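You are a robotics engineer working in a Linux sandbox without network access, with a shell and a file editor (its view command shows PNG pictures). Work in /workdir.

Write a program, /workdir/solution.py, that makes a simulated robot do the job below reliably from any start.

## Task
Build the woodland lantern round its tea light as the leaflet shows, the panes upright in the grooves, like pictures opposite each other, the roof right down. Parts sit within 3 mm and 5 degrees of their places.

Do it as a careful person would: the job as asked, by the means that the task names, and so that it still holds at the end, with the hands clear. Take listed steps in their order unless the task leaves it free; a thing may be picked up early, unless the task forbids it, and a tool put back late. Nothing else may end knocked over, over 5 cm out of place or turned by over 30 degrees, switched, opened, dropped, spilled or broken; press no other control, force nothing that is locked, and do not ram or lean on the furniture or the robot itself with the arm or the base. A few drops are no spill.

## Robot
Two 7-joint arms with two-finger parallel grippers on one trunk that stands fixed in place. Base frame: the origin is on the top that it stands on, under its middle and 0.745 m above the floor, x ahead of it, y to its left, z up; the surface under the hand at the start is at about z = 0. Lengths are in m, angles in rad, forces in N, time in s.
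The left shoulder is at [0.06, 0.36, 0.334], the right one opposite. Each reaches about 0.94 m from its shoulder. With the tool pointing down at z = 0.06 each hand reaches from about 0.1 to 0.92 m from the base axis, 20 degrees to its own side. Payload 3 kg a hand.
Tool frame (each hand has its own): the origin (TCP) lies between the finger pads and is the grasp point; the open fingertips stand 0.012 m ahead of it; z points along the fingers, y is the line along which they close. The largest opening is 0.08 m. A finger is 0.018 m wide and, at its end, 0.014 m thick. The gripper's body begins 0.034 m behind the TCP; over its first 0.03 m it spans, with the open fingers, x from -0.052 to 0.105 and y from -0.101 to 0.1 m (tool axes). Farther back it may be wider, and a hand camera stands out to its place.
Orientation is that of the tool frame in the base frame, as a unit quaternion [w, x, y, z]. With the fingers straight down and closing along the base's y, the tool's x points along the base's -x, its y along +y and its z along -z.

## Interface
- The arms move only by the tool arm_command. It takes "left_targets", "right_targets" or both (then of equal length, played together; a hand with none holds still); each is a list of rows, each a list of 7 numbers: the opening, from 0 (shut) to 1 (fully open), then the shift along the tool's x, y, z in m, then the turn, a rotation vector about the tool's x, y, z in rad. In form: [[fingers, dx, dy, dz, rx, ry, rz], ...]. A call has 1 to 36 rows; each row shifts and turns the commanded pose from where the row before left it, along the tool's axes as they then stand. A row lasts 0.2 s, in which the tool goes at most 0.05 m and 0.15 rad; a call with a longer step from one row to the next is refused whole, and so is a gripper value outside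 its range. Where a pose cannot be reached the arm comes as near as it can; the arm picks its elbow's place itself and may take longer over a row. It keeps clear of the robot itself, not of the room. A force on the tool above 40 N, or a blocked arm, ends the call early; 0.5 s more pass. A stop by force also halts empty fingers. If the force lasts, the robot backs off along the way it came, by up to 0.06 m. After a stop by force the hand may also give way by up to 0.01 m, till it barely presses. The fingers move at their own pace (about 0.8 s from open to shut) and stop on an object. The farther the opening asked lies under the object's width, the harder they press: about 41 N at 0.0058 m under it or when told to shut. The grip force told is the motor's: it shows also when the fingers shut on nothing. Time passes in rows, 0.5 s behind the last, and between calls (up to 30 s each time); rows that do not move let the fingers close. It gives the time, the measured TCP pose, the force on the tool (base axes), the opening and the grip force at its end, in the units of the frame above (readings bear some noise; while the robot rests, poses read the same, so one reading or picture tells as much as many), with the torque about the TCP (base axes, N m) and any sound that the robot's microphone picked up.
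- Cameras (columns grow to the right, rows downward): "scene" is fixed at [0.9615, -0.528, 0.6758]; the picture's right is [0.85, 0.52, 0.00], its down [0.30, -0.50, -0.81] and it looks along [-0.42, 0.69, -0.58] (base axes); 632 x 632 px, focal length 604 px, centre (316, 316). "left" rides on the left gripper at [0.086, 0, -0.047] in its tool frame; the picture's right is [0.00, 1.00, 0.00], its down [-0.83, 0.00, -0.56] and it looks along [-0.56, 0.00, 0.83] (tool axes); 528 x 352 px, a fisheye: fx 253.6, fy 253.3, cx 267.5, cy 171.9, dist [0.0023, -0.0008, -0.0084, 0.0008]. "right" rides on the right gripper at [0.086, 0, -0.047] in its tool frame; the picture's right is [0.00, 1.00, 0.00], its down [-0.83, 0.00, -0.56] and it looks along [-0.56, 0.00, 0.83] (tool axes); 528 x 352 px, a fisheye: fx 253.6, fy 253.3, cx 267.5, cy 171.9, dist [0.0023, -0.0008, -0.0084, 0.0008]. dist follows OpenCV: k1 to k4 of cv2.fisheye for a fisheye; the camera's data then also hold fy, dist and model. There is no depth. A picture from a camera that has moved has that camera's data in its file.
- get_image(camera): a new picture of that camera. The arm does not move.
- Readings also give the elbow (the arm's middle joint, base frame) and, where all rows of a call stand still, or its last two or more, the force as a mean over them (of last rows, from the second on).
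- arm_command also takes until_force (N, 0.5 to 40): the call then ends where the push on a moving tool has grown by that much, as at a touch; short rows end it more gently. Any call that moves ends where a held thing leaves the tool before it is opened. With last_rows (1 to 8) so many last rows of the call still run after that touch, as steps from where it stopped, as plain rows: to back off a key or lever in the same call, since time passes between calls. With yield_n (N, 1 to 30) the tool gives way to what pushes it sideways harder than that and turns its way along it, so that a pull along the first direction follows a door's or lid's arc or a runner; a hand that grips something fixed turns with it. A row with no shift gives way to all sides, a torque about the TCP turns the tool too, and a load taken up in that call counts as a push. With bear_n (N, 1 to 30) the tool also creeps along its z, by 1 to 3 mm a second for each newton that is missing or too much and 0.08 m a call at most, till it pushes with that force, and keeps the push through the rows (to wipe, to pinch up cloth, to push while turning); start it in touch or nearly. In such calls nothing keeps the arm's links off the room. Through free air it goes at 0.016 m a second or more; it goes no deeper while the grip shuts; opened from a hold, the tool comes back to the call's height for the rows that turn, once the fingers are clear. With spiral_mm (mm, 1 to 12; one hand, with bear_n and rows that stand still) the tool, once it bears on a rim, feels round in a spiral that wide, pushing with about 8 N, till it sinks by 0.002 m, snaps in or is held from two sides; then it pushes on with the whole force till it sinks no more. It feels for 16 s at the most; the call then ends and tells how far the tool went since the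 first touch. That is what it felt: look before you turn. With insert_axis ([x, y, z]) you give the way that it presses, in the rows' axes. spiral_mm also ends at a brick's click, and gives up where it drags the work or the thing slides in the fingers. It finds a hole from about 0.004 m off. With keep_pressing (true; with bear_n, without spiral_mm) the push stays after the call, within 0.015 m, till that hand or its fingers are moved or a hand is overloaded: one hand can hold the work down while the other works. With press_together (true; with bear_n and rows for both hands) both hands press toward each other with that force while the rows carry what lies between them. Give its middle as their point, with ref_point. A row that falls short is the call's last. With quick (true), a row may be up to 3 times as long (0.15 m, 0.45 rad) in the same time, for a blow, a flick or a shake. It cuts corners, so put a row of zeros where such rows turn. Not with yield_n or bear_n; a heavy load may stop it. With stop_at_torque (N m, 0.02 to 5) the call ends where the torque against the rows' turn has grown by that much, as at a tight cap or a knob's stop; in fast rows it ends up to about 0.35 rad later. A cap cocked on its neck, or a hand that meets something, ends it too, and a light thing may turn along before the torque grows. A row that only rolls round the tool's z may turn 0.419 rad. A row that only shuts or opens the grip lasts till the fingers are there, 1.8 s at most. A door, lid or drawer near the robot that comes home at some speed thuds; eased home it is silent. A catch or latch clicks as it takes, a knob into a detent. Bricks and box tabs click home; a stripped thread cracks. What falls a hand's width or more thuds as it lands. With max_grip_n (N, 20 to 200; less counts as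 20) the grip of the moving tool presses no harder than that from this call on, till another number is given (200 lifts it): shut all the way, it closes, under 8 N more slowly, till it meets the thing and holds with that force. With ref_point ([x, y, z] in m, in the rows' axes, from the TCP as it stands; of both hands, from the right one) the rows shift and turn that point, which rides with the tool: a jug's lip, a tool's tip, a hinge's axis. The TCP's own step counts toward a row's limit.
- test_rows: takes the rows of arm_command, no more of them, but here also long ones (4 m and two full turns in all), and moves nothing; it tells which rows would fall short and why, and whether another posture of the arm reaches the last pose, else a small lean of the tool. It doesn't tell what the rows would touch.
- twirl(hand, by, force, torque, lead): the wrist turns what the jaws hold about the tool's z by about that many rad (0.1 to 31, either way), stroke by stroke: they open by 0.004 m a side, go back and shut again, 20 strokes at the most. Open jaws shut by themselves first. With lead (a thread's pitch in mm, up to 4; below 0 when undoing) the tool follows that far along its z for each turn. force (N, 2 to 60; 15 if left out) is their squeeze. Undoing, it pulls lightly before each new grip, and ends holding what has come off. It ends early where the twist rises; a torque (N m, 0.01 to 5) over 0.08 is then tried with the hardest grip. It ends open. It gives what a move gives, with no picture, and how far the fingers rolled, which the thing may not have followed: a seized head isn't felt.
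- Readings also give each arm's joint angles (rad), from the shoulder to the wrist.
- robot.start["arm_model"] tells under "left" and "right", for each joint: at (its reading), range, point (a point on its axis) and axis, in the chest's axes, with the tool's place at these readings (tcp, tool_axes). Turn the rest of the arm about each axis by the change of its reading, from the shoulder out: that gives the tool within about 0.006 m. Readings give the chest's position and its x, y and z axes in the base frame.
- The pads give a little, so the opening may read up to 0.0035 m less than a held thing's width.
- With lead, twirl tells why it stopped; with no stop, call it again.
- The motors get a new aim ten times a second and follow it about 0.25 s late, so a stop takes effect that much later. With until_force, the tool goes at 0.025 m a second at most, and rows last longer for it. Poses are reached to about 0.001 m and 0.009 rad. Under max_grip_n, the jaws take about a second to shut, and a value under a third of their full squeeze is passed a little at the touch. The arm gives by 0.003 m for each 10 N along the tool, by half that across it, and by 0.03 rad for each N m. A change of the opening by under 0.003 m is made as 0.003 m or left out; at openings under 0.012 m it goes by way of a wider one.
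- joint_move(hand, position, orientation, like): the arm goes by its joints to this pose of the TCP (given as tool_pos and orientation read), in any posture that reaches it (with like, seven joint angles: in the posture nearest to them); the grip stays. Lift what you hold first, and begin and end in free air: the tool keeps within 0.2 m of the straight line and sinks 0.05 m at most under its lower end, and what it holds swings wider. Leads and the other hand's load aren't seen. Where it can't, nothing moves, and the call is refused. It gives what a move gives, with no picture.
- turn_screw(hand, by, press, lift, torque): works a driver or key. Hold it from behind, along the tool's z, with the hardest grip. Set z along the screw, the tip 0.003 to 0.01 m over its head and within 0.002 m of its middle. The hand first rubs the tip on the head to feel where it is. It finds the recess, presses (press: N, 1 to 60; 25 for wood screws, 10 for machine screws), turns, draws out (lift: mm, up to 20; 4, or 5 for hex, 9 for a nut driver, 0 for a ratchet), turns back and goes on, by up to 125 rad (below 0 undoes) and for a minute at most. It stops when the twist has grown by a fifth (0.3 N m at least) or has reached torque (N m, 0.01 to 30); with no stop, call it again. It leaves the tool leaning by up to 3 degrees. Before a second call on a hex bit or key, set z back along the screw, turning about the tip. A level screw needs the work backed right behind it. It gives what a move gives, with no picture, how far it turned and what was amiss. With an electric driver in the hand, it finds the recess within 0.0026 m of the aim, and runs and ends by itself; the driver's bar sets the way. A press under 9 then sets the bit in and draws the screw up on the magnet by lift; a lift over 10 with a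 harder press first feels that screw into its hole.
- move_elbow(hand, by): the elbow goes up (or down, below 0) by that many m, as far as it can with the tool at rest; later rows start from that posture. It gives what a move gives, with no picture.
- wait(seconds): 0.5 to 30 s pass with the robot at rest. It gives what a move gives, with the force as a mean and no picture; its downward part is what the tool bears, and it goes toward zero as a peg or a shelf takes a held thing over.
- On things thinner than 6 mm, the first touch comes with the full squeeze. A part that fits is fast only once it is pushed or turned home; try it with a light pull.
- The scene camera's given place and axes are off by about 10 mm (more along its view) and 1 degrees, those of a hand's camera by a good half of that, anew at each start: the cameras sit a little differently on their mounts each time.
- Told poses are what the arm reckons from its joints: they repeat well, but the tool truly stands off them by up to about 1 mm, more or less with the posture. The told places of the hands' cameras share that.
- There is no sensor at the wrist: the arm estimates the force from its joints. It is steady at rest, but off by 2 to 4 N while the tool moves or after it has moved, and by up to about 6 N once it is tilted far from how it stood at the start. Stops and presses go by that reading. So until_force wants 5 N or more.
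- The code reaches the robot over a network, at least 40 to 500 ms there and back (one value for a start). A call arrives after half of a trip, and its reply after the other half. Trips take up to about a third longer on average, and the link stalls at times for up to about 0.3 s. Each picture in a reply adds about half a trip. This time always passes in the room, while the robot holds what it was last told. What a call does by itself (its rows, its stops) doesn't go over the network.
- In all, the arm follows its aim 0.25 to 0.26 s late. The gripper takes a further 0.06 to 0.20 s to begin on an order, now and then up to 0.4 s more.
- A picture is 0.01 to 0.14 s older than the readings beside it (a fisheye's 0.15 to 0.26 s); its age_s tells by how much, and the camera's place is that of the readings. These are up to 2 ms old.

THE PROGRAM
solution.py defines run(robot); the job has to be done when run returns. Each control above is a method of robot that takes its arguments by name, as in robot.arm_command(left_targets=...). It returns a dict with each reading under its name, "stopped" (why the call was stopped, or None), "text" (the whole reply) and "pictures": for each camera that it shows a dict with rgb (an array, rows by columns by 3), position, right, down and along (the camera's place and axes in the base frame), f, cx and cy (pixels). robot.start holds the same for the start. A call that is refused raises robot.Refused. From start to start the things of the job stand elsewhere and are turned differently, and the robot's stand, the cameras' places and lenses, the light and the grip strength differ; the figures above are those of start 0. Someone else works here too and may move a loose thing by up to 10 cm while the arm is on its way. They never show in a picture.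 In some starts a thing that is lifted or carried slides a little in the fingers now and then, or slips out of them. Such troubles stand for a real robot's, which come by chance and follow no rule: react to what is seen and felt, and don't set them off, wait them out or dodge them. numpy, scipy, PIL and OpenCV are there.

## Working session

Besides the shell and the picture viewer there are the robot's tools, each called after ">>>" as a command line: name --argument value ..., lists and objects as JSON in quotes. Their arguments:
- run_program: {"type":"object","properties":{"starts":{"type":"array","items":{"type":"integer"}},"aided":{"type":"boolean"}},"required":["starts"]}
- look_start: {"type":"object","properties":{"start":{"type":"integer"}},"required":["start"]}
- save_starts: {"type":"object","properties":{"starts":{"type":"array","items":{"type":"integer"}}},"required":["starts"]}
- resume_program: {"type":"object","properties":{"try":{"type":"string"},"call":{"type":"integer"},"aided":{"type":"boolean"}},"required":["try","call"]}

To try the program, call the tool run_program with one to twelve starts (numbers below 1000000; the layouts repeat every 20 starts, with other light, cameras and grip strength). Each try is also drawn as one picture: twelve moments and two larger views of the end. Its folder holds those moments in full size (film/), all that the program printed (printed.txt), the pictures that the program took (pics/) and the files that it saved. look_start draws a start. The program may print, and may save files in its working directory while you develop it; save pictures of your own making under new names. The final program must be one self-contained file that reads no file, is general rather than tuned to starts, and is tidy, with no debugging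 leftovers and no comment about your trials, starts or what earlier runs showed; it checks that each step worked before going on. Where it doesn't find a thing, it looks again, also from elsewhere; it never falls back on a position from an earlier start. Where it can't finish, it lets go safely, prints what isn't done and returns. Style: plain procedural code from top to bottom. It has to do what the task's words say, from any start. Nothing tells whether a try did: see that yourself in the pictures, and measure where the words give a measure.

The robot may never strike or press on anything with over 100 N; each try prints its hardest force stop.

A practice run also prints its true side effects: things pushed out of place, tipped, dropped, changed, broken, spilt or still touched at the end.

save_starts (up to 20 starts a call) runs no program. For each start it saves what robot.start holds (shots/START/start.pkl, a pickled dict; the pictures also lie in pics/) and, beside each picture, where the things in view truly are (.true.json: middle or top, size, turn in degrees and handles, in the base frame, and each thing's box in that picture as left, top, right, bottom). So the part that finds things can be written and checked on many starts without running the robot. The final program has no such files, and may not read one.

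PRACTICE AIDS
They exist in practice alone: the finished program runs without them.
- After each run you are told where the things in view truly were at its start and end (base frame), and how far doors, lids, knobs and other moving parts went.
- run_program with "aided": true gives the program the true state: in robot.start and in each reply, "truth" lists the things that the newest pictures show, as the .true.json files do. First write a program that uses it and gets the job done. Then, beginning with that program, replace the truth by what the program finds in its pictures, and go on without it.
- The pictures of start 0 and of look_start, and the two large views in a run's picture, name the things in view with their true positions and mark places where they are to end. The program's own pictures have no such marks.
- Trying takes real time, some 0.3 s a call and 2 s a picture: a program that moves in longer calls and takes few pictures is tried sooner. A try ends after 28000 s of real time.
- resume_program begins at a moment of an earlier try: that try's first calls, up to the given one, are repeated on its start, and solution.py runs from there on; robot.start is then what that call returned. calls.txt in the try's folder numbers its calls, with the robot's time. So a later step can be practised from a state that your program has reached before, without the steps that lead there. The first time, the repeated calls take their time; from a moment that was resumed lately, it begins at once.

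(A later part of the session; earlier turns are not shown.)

View /workdir/pics/m0.png

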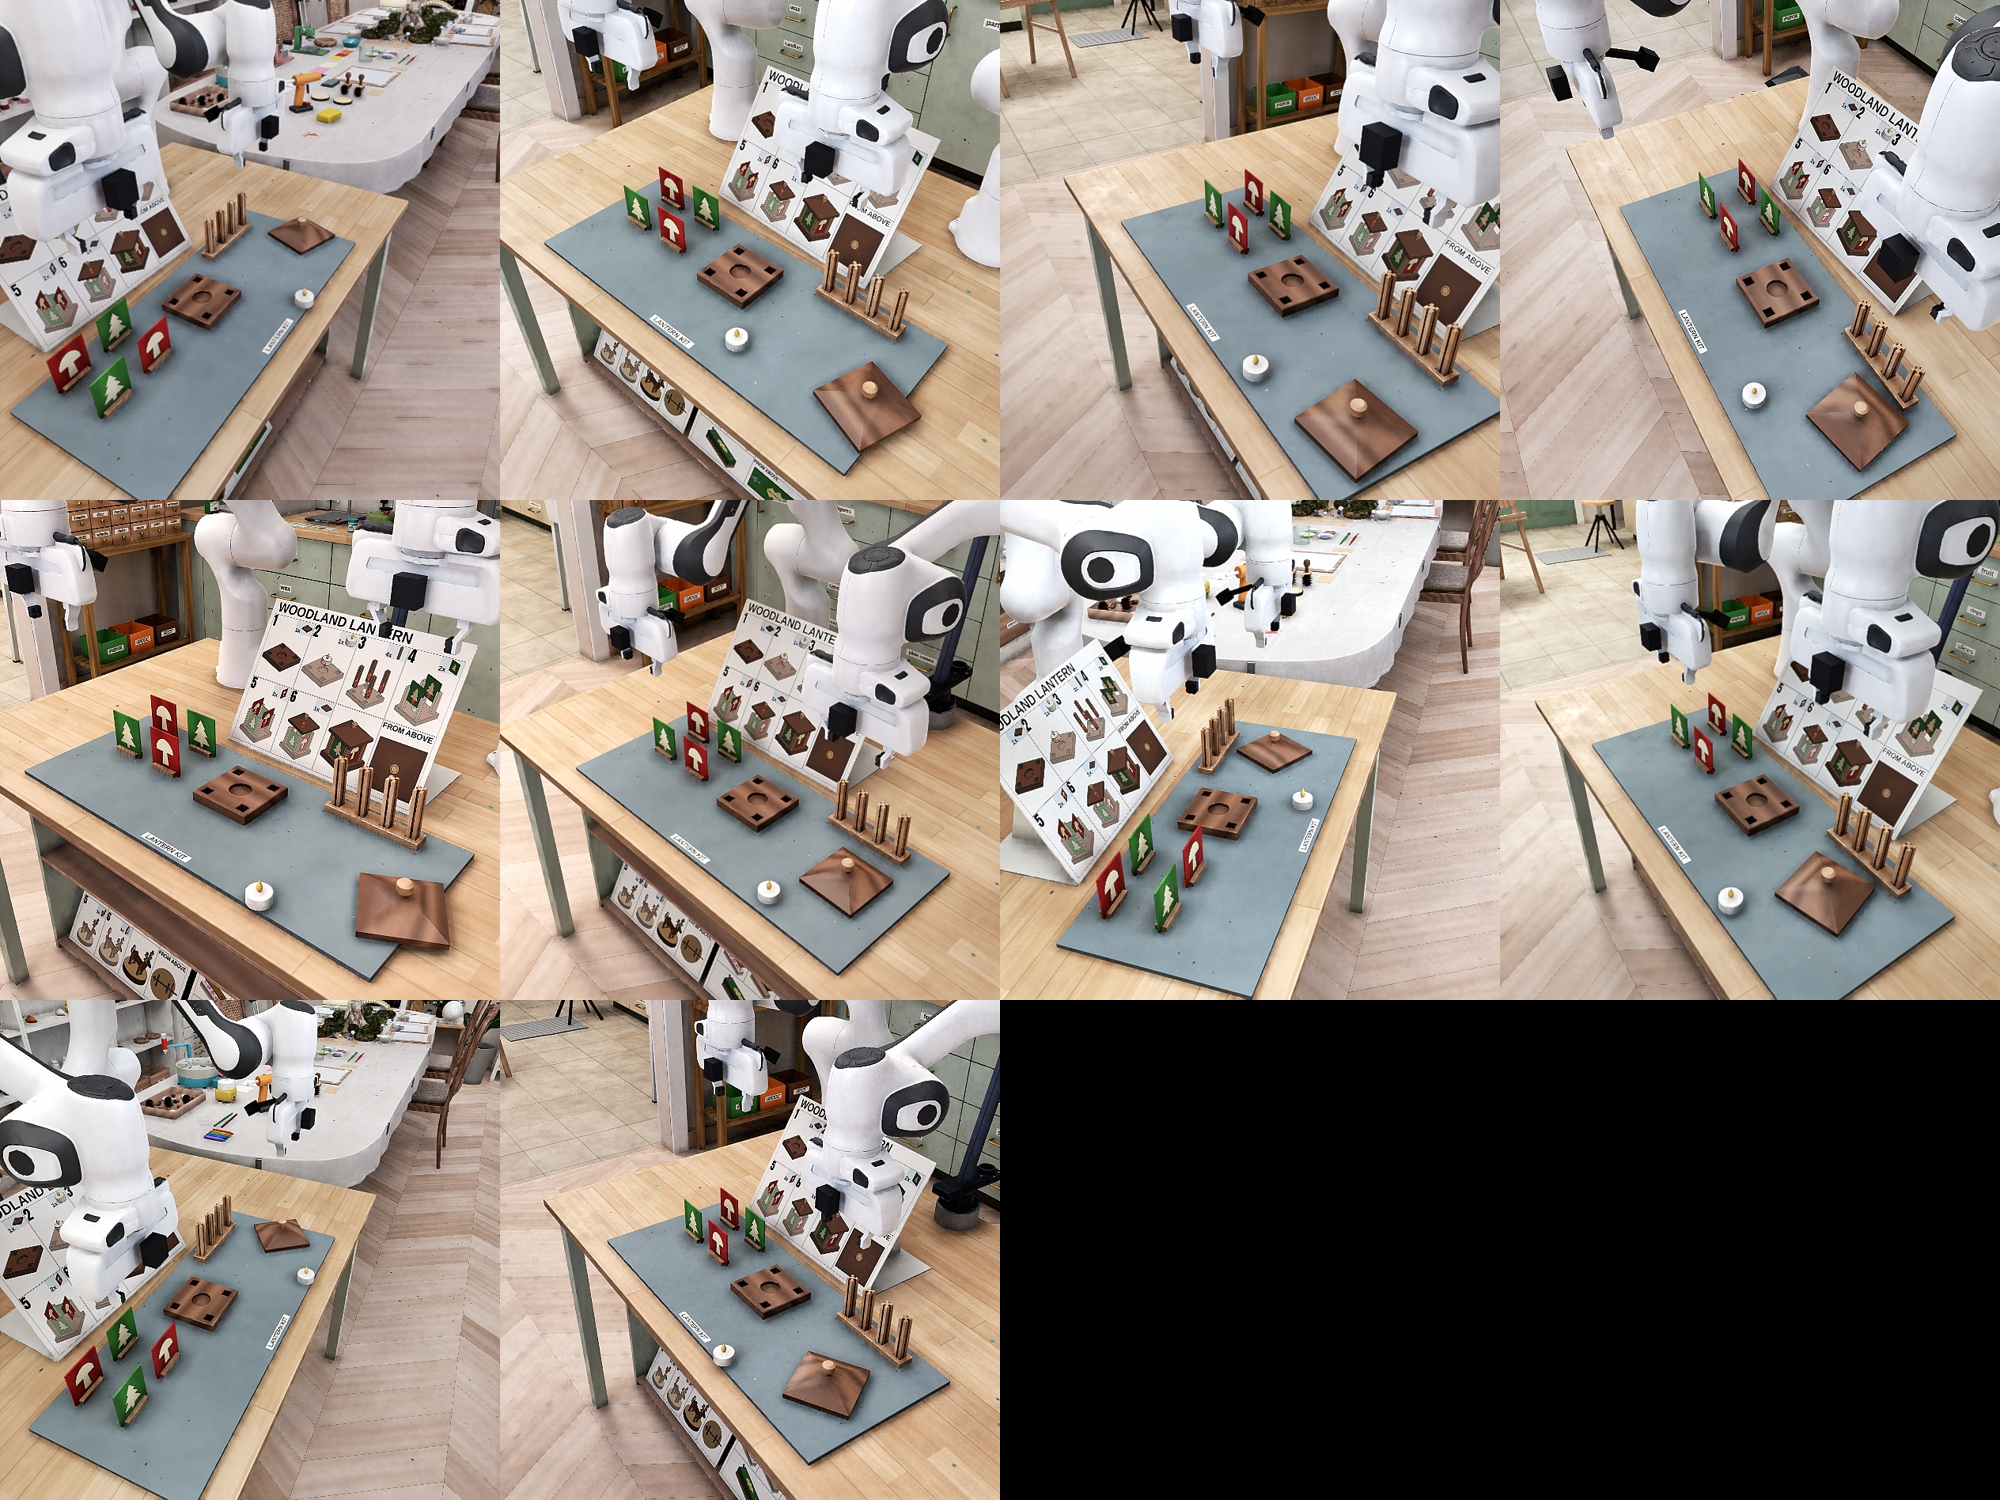

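```bash
cd /workdir; python3 -c "
from PIL import Image
im=Image.open('shots/4/pics/000_scene.png')
im.crop((280,110,610,440)).resize((1485,1485),Image.LANCZOS).save('pics/a.png')
"
```

```text
(no output)
```

View /workdir/pics/a.png

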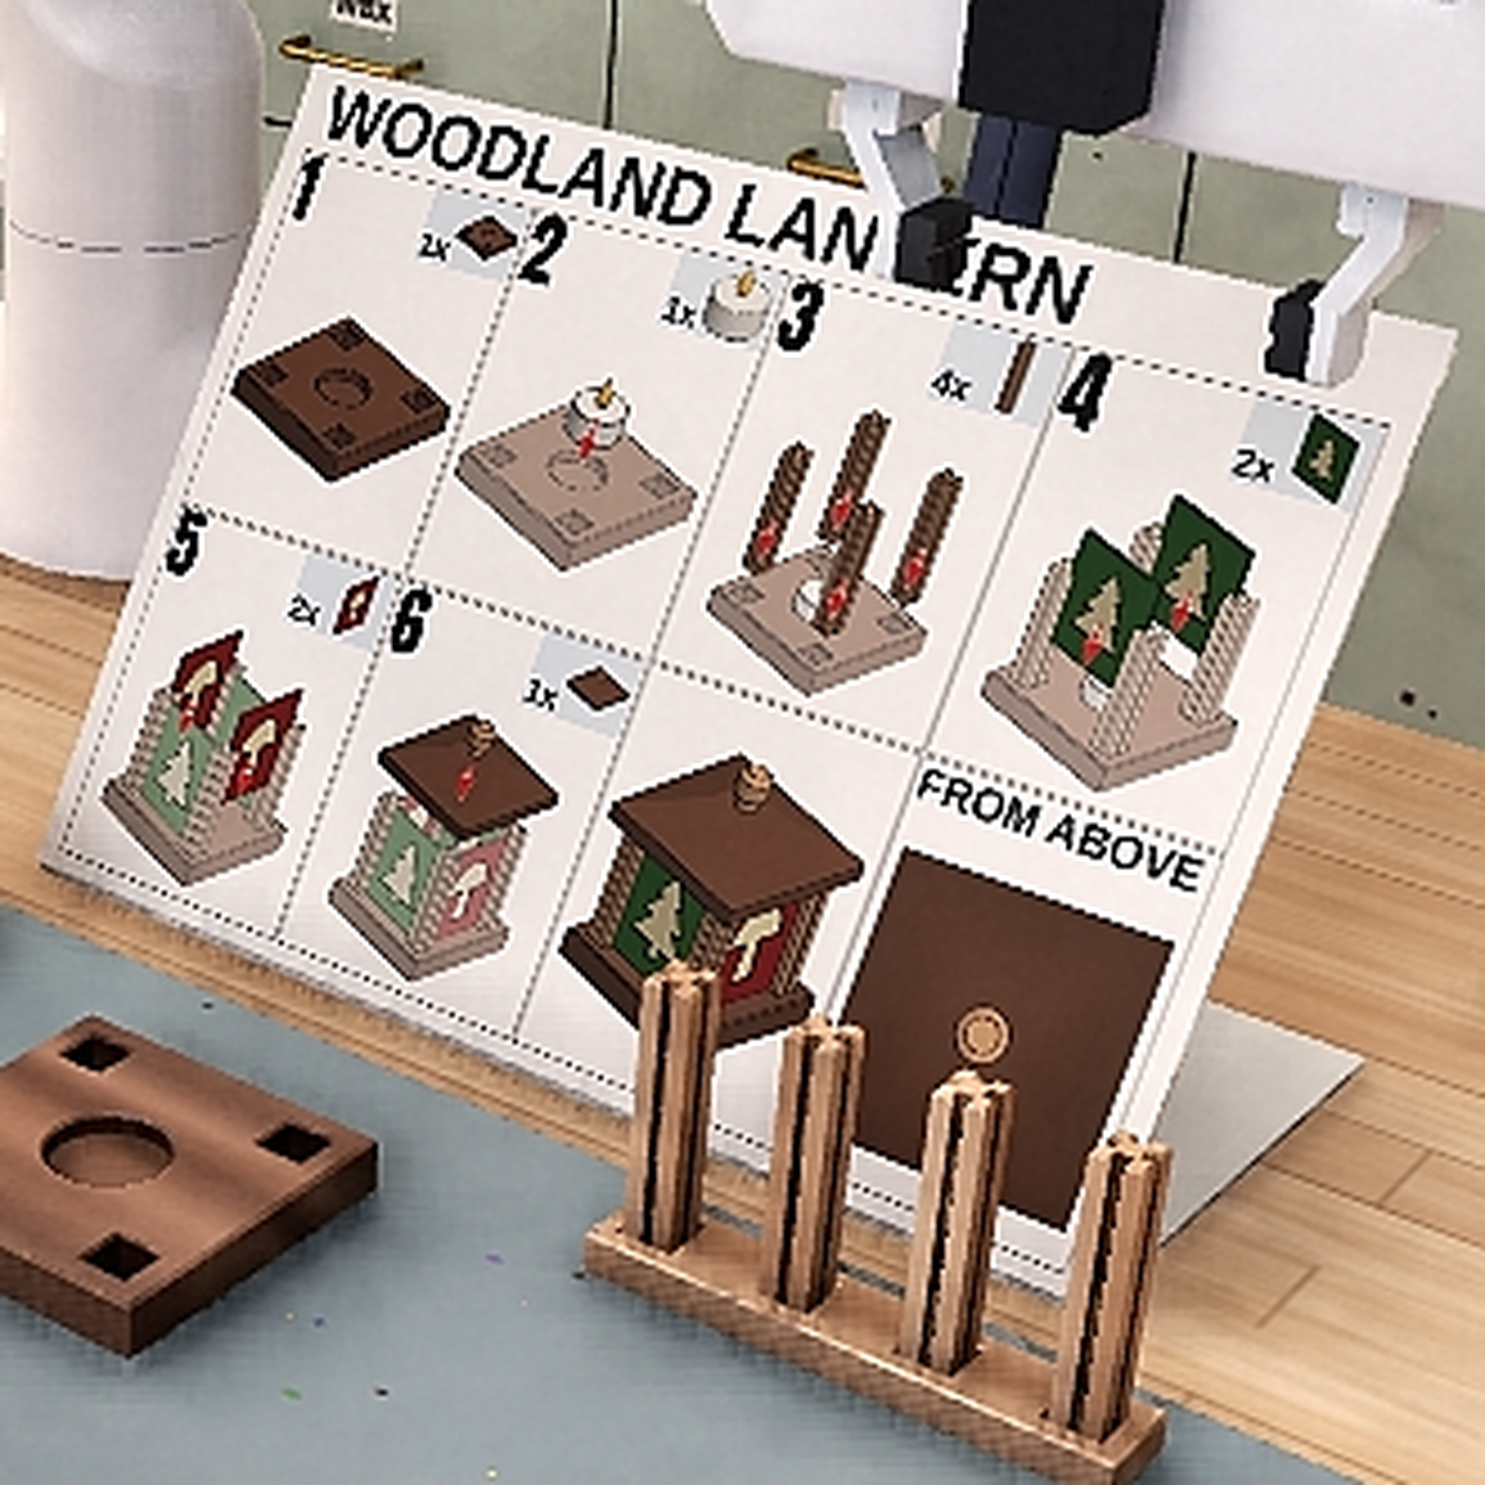

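View /workdir/pics/m1.png

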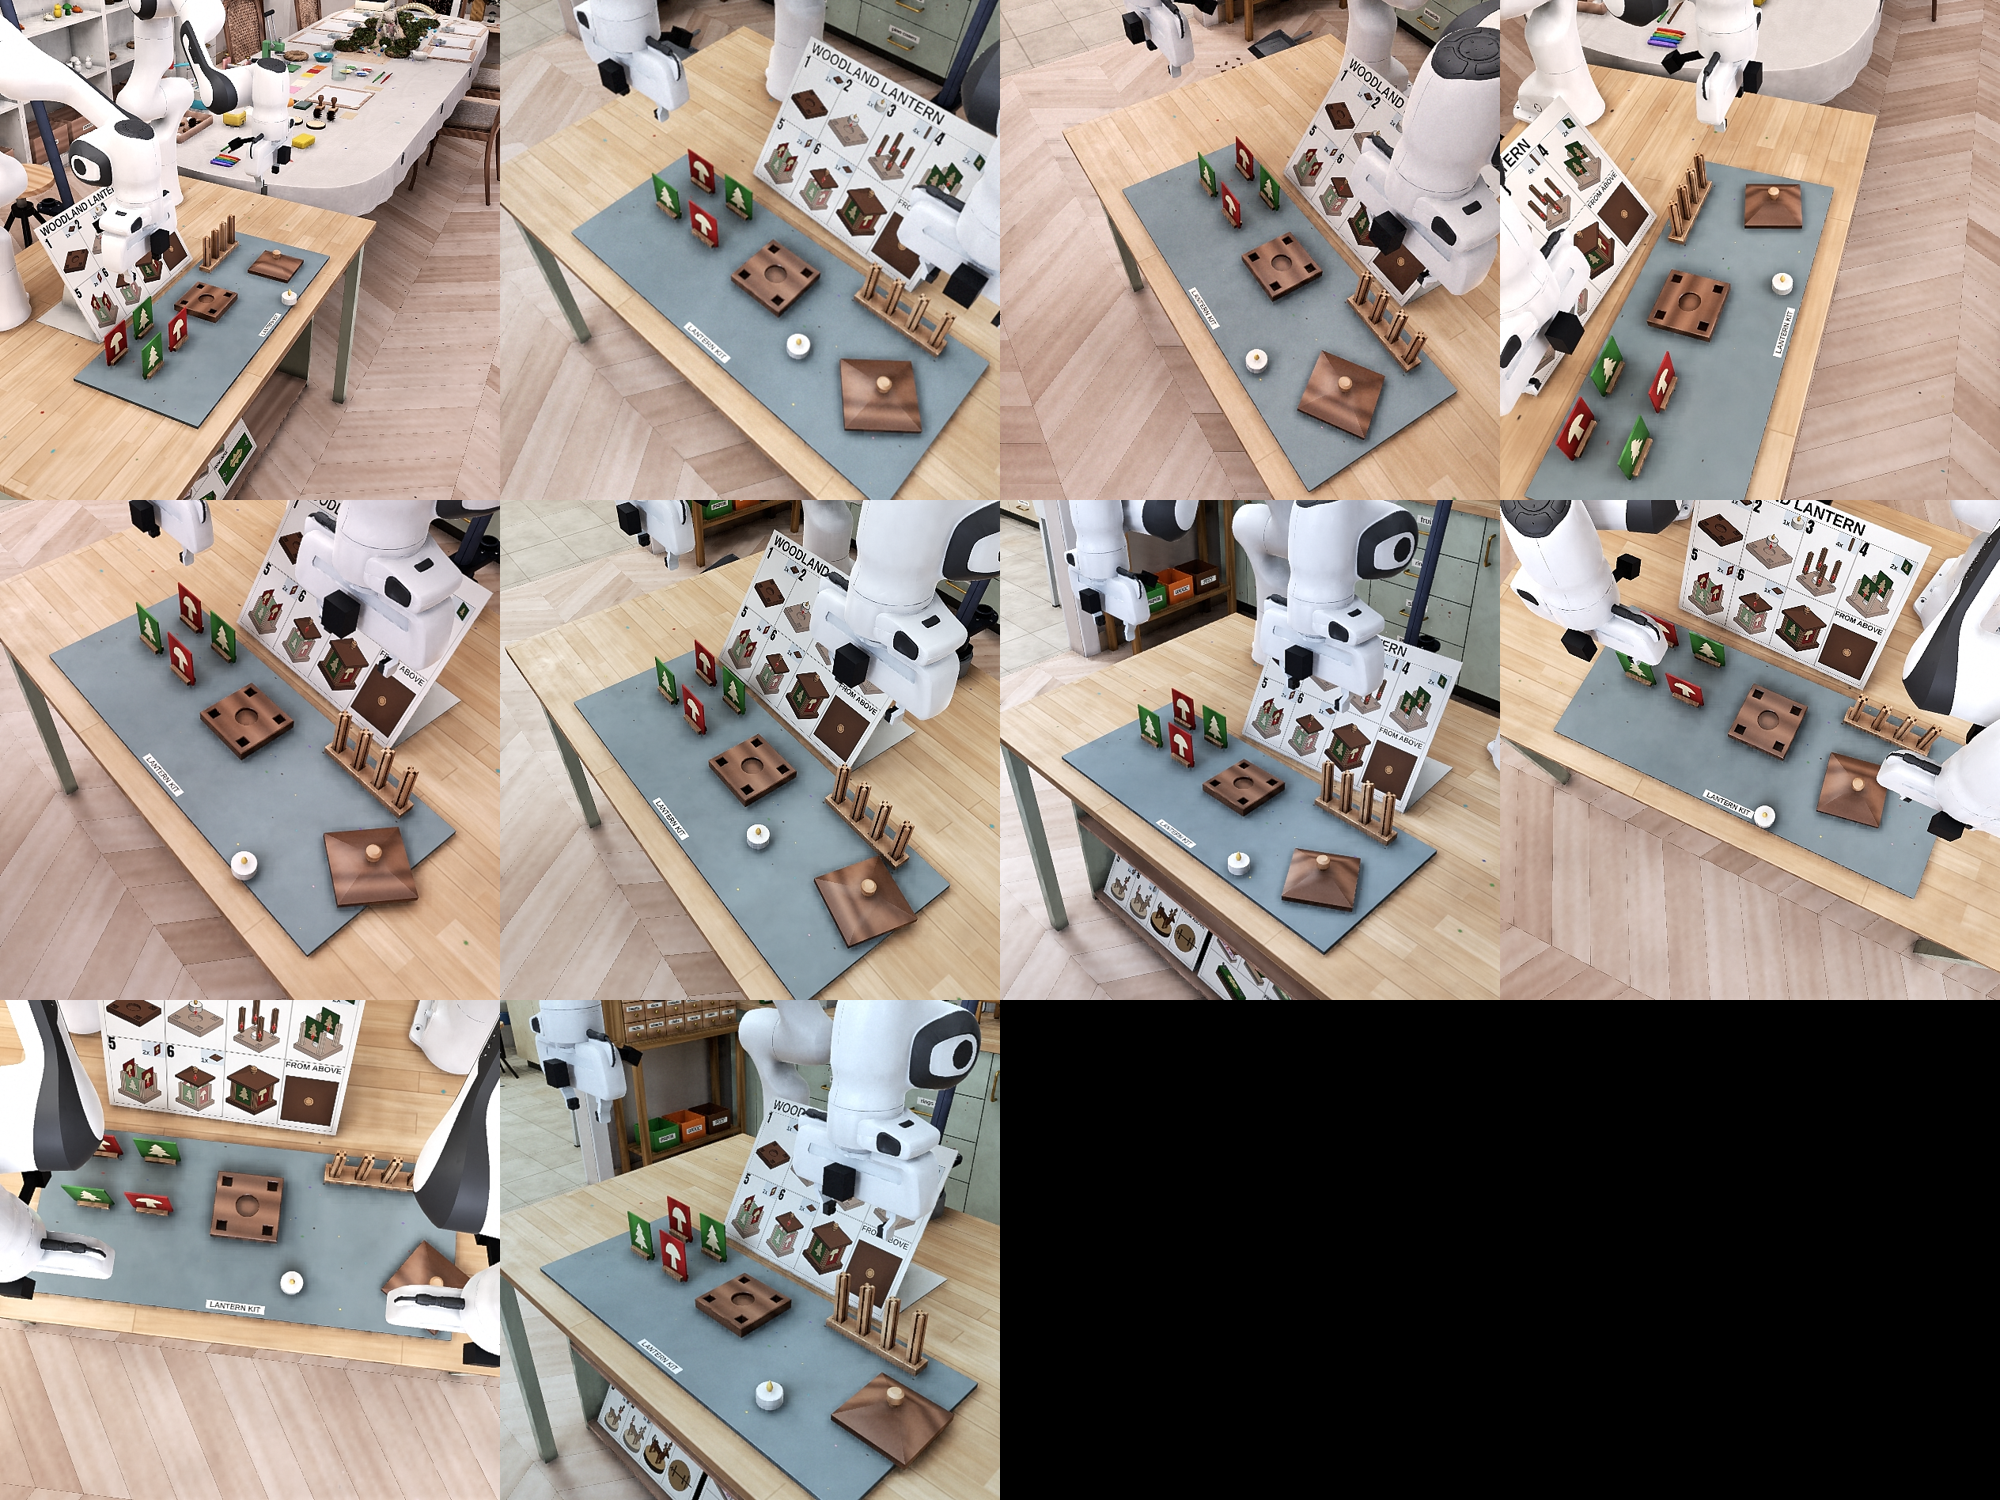

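```bash
mkdir -p /workdir/dev; cd /workdir; cat > dev/base.py <<'EOF'
import numpy as np, time, pickle, os, sys
from scipy.spatial.transform import Rotation as Rot
S={}
def quat_R(q): return Rot.from_quat([q[1],q[2],q[3],q[0]]).as_matrix()
def down(yaw=0.0,pitch=0.0,roll=0.0):
    return Rot.from_euler('z',yaw).as_matrix()@np.diag([-1.,1,-1])@Rot.from_euler('y',pitch).as_matrix()@Rot.from_euler('x',roll).as_matrix()
def pose(h):
    r=S['r']; return np.array(r[h+'_tool_pos']),quat_R(r[h+'_orientation'])
def rows_to(p0,R0,p1,R1,g,step=0.04,turn=0.12):
    rv=Rot.from_matrix(R0.T@R1).as_rotvec(); d=np.array(p1)-p0
    n=int(max(1,np.ceil(np.linalg.norm(d)/step),np.ceil(np.linalg.norm(rv)/turn)))
    rows=[]
    for i in range(n):
        R=R0@Rot.from_rotvec(rv*i/n).as_matrix()
        rows.append([float(g)]+list(map(float,R.T@d/n))+list(map(float,rv/n)))
    return rows
LOG=[]
def keep(r,tag=''):
    S['r']=r; LOG.append((tag,r)); return r
def move(robot,h,p,R,g,step=0.04,tag='',still=0,**kw):
    p0,R0=pose(h)
    rows=rows_to(p0,R0,p,R,g,step)+[[float(g),0,0,0,0,0,0]]*still
    t=time.time()
    r=keep(robot.arm_command(**{h+'_targets':rows},**kw),tag)
    p1,R1=pose(h)
    print(tag,h,'n',len(rows),'err mm',np.round((p1-p)*1e3,2),'rot mrad',np.round(Rot.from_matrix(R1@R.T).as_rotvec()*1e3,1),'F',r[h+'_ft_force'],'T',r[h+'_ft_torque'],'open',r[h+'_opening'],r[h+'_grasp_force'],'stop',r['stopped'],'pics',list(r['pictures']),'clk',r['clock'],'rt %.1f'%(time.time()-t))
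    return r
def snap(robot,c,tag=''):
    r=robot.get_image(camera=c); LOG.append((tag,r)); return r
def dump(name='log.pkl'):
    pickle.dump(LOG,open(name,'wb'))
EOF
cat dev/base.py > solution.py; cat >> solution.py <<'EOF'
def run(robot):
    keep(robot.start,'start')
    print(os.getcwd(), os.listdir('.'), os.path.exists('/workdir/dev/base.py'), [a for a in dir(robot) if not a.startswith('_')])
    print(robot.start['truth'])
    F=np.array([0.49,0.05,0.029])
    r=move(robot,'right',[0.5,-0.3,0.35],down(),1,tag='park')
    print(r['text']); print(r.keys())
    r=move(robot,'left',F+[0,0,0.15],down(),1,tag='v1')
    r=snap(robot,'left','v1'); print(r['text'], r.keys())
    move(robot,'left',F+[0,0,0.15],down(),1,tag='v1b')
    move(robot,'left',F+[0,0,0.06],down(),1,tag='v2')
    snap(robot,'left','v2')
    move(robot,'left',F+[0.05,0,0.06],down(),0.2,tag='v3',still=4)
    snap(robot,'left','v3')
    move(robot,'left',F+[0.05,0,0.13],down(),0.0,tag='v4',still=4)
    snap(robot,'left','v4')
    move(robot,'left',[0.46,0.265,0.16],down(),0.4,tag='v5')
    snap(robot,'left','v5')
    move(robot,'left',[0.41,0.242,0.13],down(),0.4,tag='v6')
    snap(robot,'left','v6')
    move(robot,'left',[0.555,0.374,0.13],down(),1,tag='v7')
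    snap(robot,'left','v7')
    move(robot,'left',[0.667,0.159,0.08],down(),1,tag='v8')
    snap(robot,'left','v8')
    move(robot,'right',[0.53,-0.17,0.14],down(),1,tag='r1')
    snap(robot,'right','r1')
    move(robot,'right',[0.46,-0.17,0.16],down(np.pi/2),1,tag='r2')
    snap(robot,'right','r2')
    dump()
EOF
```

```text
(no output)
```

>>> run_program --starts '[0]' --aided true

```text
start 0: the program ran to its end; ended at 24 s after 22 calls; force stops 0; side effects: none; picture: runs/003_start0/film.png
truly, at the start (base frame, m): electric tea light middle [0.667, 0.159, 0.028], turned 166.0 degrees; grooved post middle [0.41, 0.196, 0.059], turned 90.0 degrees; grooved post middle [0.41, 0.242, 0.059], turned 90.0 degrees; grooved post middle [0.41, 0.288, 0.059], turned 90.0 degrees; grooved post middle [0.41, 0.334, 0.059], turned 90.0 degrees; fir pane middle [0.415, -0.115, 0.05], turned 90.0 degrees; toadstool pane middle [0.415, -0.22, 0.05], turned 90.0 degrees; toadstool pane middle [0.51, -0.115, 0.05], turned 90.0 degrees; fir pane middle [0.51, -0.22, 0.05], turned 90.0 degrees; lantern roof middle [0.555, 0.374, 0.036], turned 161.0 degrees; lantern foot middle [0.49, 0.05, 0.019], turned 90.0 degrees; lantern kit board middle [0.525, 0.05, 0.012], turned 90.0 degrees; lantern leaflet middle [0.231, 0.014, 0.133], turned 87.0 degrees
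truly, at the end (base frame, m): electric tea light middle [0.667, 0.159, 0.028], turned 166.0 degrees; grooved post middle [0.41, 0.196, 0.059], turned 90.0 degrees; grooved post middle [0.41, 0.242, 0.059], turned 90.0 degrees; grooved post middle [0.41, 0.288, 0.059], turned 90.0 degrees; grooved post middle [0.41, 0.334, 0.059], turned 90.0 degrees; fir pane middle [0.415, -0.115, 0.05], turned 90.0 degrees; toadstool pane middle [0.415, -0.22, 0.05], turned 90.0 degrees; toadstool pane middle [0.51, -0.115, 0.05], turned 90.0 degrees; fir pane middle [0.51, -0.22, 0.05], turned 90.0 degrees; lantern roof middle [0.555, 0.374, 0.036], turned 161.0 degrees; lantern kit board middle [0.525, 0.05, 0.012], turned 90.0 degrees; lantern foot middle [0.49, 0.05, 0.019], turned 90.0 degrees; lantern leaflet middle [0.231, 0.014, 0.133], turned 87.0 degrees
ht_ft_force: [-0.8, 1.5, 0.9]
right_ft_torque: [-0.32, 0.0, 0.04]
right_opening: 0.08
right_grasp_force: 0.1
right_joint angles: [0.159, -0.328, -0.024, 2.375, -0.005, 1.093, 0.14]
right_elbow: [0.0369, -0.3658, 0.6602]
right joints allow a turn about the tool's z of: [2.094, -4.538]
chest position: [0.0, 0.0001, 0.334]
chest axes: [[1.0, 0.0, 0.0], [0.0, 1.0, 0.0], [0.0, 0.0, 1.0]]
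dict_keys(['stopped', 'text', 'clock', 'left_tool_pos', 'left_orientation', 'left_ft_force', 'left_ft_torque', 'left_opening', 'left_grasp_force', 'left_joint angles', 'left_elbow', 'right_tool_pos', 'right_orientation', 'right_ft_force', 'right_ft_torque', 'right_opening', 'right_grasp_force', 'right_joint angles', 'right_elbow', "right joints allow a turn about the tool's z of", 'chest position', 'chest axes', 'truth', 'pictures'])
v1 left n 6 err mm [ 0.   0.2 -0.1] rot mrad [ 0.  0. -2.] F [1.3, 0.0, 3.2] T [0.02, 0.22, 0.0] open 0.08 0.1 stop None pics [] clk 3.8 rt 1.1
taken dict_keys(['stopped', 'text', 'taken', 'truth', 'pictures'])
v1b left n 1 err mm [0.  0.3 0. ] rot mrad [ 0.  0. -2.] F [1.2, 0.0, 3.2] T [0.01, 0.21, 0.0] open 0.08 0.0 stop None pics [] clk 4.7 rt 0.4
v2 left n 3 err mm [0.5 0.4 0.4] rot mrad [0. 0. 6.] F [1.3, -3.1, -0.3] T [0.2, 0.2, 0.09] open 0.08 0.0 stop None pics [] clk 6.0 rt 0.6
v3 left n 6 err mm [-0.8 -1.3  0.3] rot mrad [ 2.  2. -4.] F [3.2, 0.6, 0.0] T [-0.07, 0.43, 0.06] open 0.0163 0.0 stop None pics [] clk 8.8 rt 1.1
v4 left n 6 err mm [-0.1  0.5 -0.4] rot mrad [ 0. -4.  6.] F [3.4, -0.3, 0.6] T [0.02, 0.46, 0.1] open 0.0 30.0 stop None pics [] clk 10.7 rt 0.8
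v5 left n 6 err mm [ 0.6  0.8 -0.6] rot mrad [-6.  4. -4.] F [2.1, -0.8, 2.3] T [0.02, 0.26, 0.09] open 0.032 0.2 stop None pics [] clk 12.8 rt 0.8
v6 left n 2 err mm [ 0.7 -0.1  0.1] rot mrad [ 4. -4. -2.] F [3.1, -0.9, 1.0] T [0.02, 0.37, 0.07] open 0.032 0.1 stop None pics [] clk 13.9 rt 0.5
v7 left n 5 err mm [-0.6  1.  -0.7] rot mrad [2. 0. 0.] F [2.1, -0.6, -0.3] T [0.07, 0.18, 0.08] open 0.0797 0.1 stop None pics [] clk 15.8 rt 0.8
v8 left n 7 err mm [ 0.4 -1.3 -0.1] rot mrad [0. 4. 2.] F [0.9, -2.0, -0.6] T [0.21, 0.03, 0.21] open 0.0797 0.1 stop None pics [] clk 18.0 rt 0.9
r1 right n 7 err mm [0.5 0.2 0. ] rot mrad [-2.  2.  0.] F [-0.7, -0.7, 0.8] T [-0.09, -0.04, 0.06] open 0.08 0.0 stop None pics [] clk 20.1 rt 0.9
r2 right n 14 err mm [-0.3 -0.3  0.1] rot mrad [ 2.8 -2.8  2.8] F [1.2, -0.4, 0.4] T [-0.04, 0.13, 0.0] open 0.08 0.0 stop None pics [] clk 23.7 rt 1.5
```

```bash
cd /workdir/runs/003_start0; ls -R | head -80; head -c 3500 printed.txt; cat calls.txt | cut -c1-200 | head -12; cat pics/002_left.json; python3 -c "
import pickle
L=pickle.load(open('log.pkl','rb'))
print(L[3][1]['text'],L[3][1]['taken'],{k:v for k,v in L[3][1]['pictures']['left'].items() if k!='rgb'})
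"
```

```text
.:
calls.txt
film
film.png
log.pkl
pics
printed.txt
solution.py

./film:
00_0s.png
01_0s.png
02_6s.png
03_6s.png
04_13s.png
05_13s.png
06_18s.png
07_18s.png
08_24s.png
09_24s.png
10_24s.png
11_24s.png

./pics:
000_left.json
000_left.png
000_right.json
000_right.png
000_scene.json
000_scene.png
003_left.json
003_left.png
007_left.json
007_left.png
009_left.json
009_left.png
011_left.json
011_left.png
014_left.json
014_left.png
016_left.json
016_left.png
018_left.json
018_left.png
021_left.json
021_left.png
023_right.json
023_right.png
026_right.json
026_right.png
/workdir/runs/003_start0 ['.link', 'solution.py', 'printed.txt', 'pics'] True ['Refused', 'start']
[{'name': 'electric tea light', 'centre': [0.667, 0.159, 0.028], 'size': [0.037, 0.037, 0.037], 'yaw': 166.0, 'tilt': 0, 'foot_top_z': [0.009, 0.046]}, {'name': 'grooved post', 'centre': [0.41, 0.196, 0.059], 'size': [0.016, 0.016, 0.1], 'yaw': 90.0, 'tilt': 0, 'foot_top_z': [0.009, 0.109]}, {'name': 'grooved post', 'centre': [0.41, 0.242, 0.059], 'size': [0.016, 0.016, 0.1], 'yaw': 90.0, 'tilt': 0, 'foot_top_z': [0.009, 0.109]}, {'name': 'grooved post', 'centre': [0.41, 0.288, 0.059], 'size': [0.016, 0.016, 0.1], 'yaw': 90.0, 'tilt': 0, 'foot_top_z': [0.009, 0.109]}, {'name': 'grooved post', 'centre': [0.41, 0.334, 0.059], 'size': [0.016, 0.016, 0.1], 'yaw': 90.0, 'tilt': 0, 'foot_top_z': [0.009, 0.109]}, {'name': 'fir pane', 'centre': [0.415, -0.115, 0.05], 'size': [0.072, 0.003, 0.082], 'yaw': 90.0, 'tilt': 0, 'foot_top_z': [0.009, 0.091]}, {'name': 'toadstool pane', 'centre': [0.415, -0.22, 0.05], 'size': [0.072, 0.003, 0.082], 'yaw': 90.0, 'tilt': 0, 'foot_top_z': [0.009, 0.091]}, {'name': 'toadstool pane', 'centre': [0.51, -0.115, 0.05], 'size': [0.072, 0.003, 0.082], 'yaw': 90.0, 'tilt': 0, 'foot_top_z':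 [0.009, 0.091]}, {'name': 'fir pane', 'centre': [0.51, -0.22, 0.05], 'size': [0.072, 0.003, 0.082], 'yaw': 90.0, 'tilt': 0, 'foot_top_z': [0.009, 0.091]}, {'name': 'lantern roof', 'centre': [0.555, 0.374, 0.036], 'size': [0.116, 0.116, 0.054], 'yaw': 161.0, 'tilt': 0, 'foot_top_z': [0.009, 0.063]}, {'name': 'lantern foot', 'centre': [0.49, 0.05, 0.019], 'size': [0.116, 0.116, 0.02], 'yaw': 90.0, 'tilt': 0, 'foot_top_z': [0.009, 0.029]}, {'name': 'lantern kit board', 'centre': [0.525, 0.05, 0.012], 'size': [0.74, 0.31, 0.023], 'yaw': 90.0, 'tilt': 0, 'foot_top_z': [0.0, 0.023]}, {'name': 'lantern leaflet', 'centre': [0.231, 0.014, 0.133], 'size': [0.42, 0.193, 0.265], 'yaw': 87.0, 'tilt': 0, 'foot_top_z': [0.0, 0.265]}]
park right n 3 err mm [-0.4  0.   0.6] rot mrad [ 4. -2.  2.] F [-0.8, 1.5, 0.9] T [-0.32, 0.0, 0.04] open 0.08 0.1 stop None pics [] clk 1.2 rt 0.5
clock: 1.2
left_tool_pos: [0.489, 0.2539, 0.2612]
left_orientation: [0.0, 0.001, 1.0, 0.0]
left_ft_force: [0.4, 0.2, 1.3]
left_ft_torque: [-0.08, 0.02, 0.05]
left_opening: 0.08
left_grasp_force: 0.1
left_joint angles: [0.012, -0.227, 0.23, 2.515, 0.068, 0.848, 0.19]
left_elbow: [0.067, 0.3411, 0.66]
right_tool_pos: [0.4996, -0.3, 0.3506]
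right_orientation: [0.001, -0.001, 1.0, 0.002]
right_ft_force: [-0.8, 1.5, 0.9]
right_ft_torque: [-0.32, 0.0, 0.04]
right_opening: 0.08
right_grasp_force: 0.1
right_joint angles: [0.159, -0.328, -0.024, 2.375, -0.005, 1.093, 0.14]
right_elbow: [0.0369, -0.3658, 0.6602]
right joints allow a turn about the tool's z of: [2.094, -4.538]
chest position: [0.0, 0.0001, 0.334]
chest axes: [[1.0, 0.0, 0.0], [0.0, 1.0, 0.0], [0.0, 0.0, 1.0]]
dict_keys(['stopped', 'text', 'clock', 'left_tool_pos', 'left_orientation', 'left_ft_force', 'left_ft_torque', 'left_opening', 'left_grasp_force', 'left_joint angles', 'left_elbow', 'right_tool_pos', 'right_orientation', 'right_ft_force', 'right_ft_torque', 'right_opening', 'right_grasp_force', 'right_joint angles', 'right_elbow', "right joints allow a turn about the tool's z of", 'chest position', 'chest axes', 'truth', 'pictures'])
v1 left n 6 err mm [ 0.   0.2 -0.1] rot mrad [ 0.  0. -2.] F [1.3, 0.0, 3.2] T [0.02, 0.22, 0.0] open 0.08 0.1 stop None pics [] clk 3.8 rt 1.1
taken dict_keys(['stopped', 'text', 1 1.2 s arm_command
2 3.8 s arm_command
3 3.9 s get_image
4 4.7 s arm_command
5 6.0 s arm_command
6 6.1 s get_image
7 8.8 s arm_command
8 8.9 s get_image
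9 10.7 s arm_command
10 10.9 s get_image
11 12.8 s arm_command
12 12.9 s get_image
taken  {'position': array([0.4043, 0.0512, 0.2261]), 'right': array([ 0.0026,  1.    , -0.0015]), 'down': array([ 0.8273, -0.0013,  0.5617]), 'along': array([ 0.5617, -0.0027, -0.8273]), 'f': 253.6, 'cx': 267.5, 'cy': 171.9, 'fy': 253.3, 'dist': array([ 0.0023, -0.0008, -0.0084,  0.0008]), 'model': 'fisheye', 'age_s': 0.174}cat: pics/002_left.json: No such file or directory
```

```bash
cd /workdir; cat > dev/mont.py <<'EOF'
import sys
from PIL import Image, ImageDraw
def mont(files,out,cols=2,scale=2.0,crop=None):
    ims=[Image.open(f).convert('RGB') for f in files]
    if crop: ims=[i.crop(crop) for i in ims]
    w=int(max(i.size[0] for i in ims)*scale); h=int(max(i.size[1] for i in ims)*scale)
    W=Image.new('RGB',(w*cols,h*((len(ims)+cols-1)//cols)))
    for k,(i,f) in enumerate(zip(ims,files)):
        j=i.resize((int(i.size[0]*scale),int(i.size[1]*scale)),Image.BICUBIC)
        ImageDraw.Draw(j).text((3,3),f.split('/')[-1],fill=(255,255,0))
        W.paste(j,((k%cols)*w,(k//cols)*h))
    W.save(out)
if __name__=='__main__':
    mont(sys.argv[4:],sys.argv[1],int(sys.argv[2]),float(sys.argv[3]))
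EOF
P=runs/003_start0/pics; python3 dev/mont.py pics/a.png 2 1.9 $P/003_left.png $P/007_left.png $P/009_left.png $P/011_left.png $P/014_left.png $P/016_left.png;  python3 dev/mont.py pics/b.png 2 1.9 $P/018_left.png $P/021_left.png $P/023_right.png $P/026_right.png
```

```text
(no output)
```

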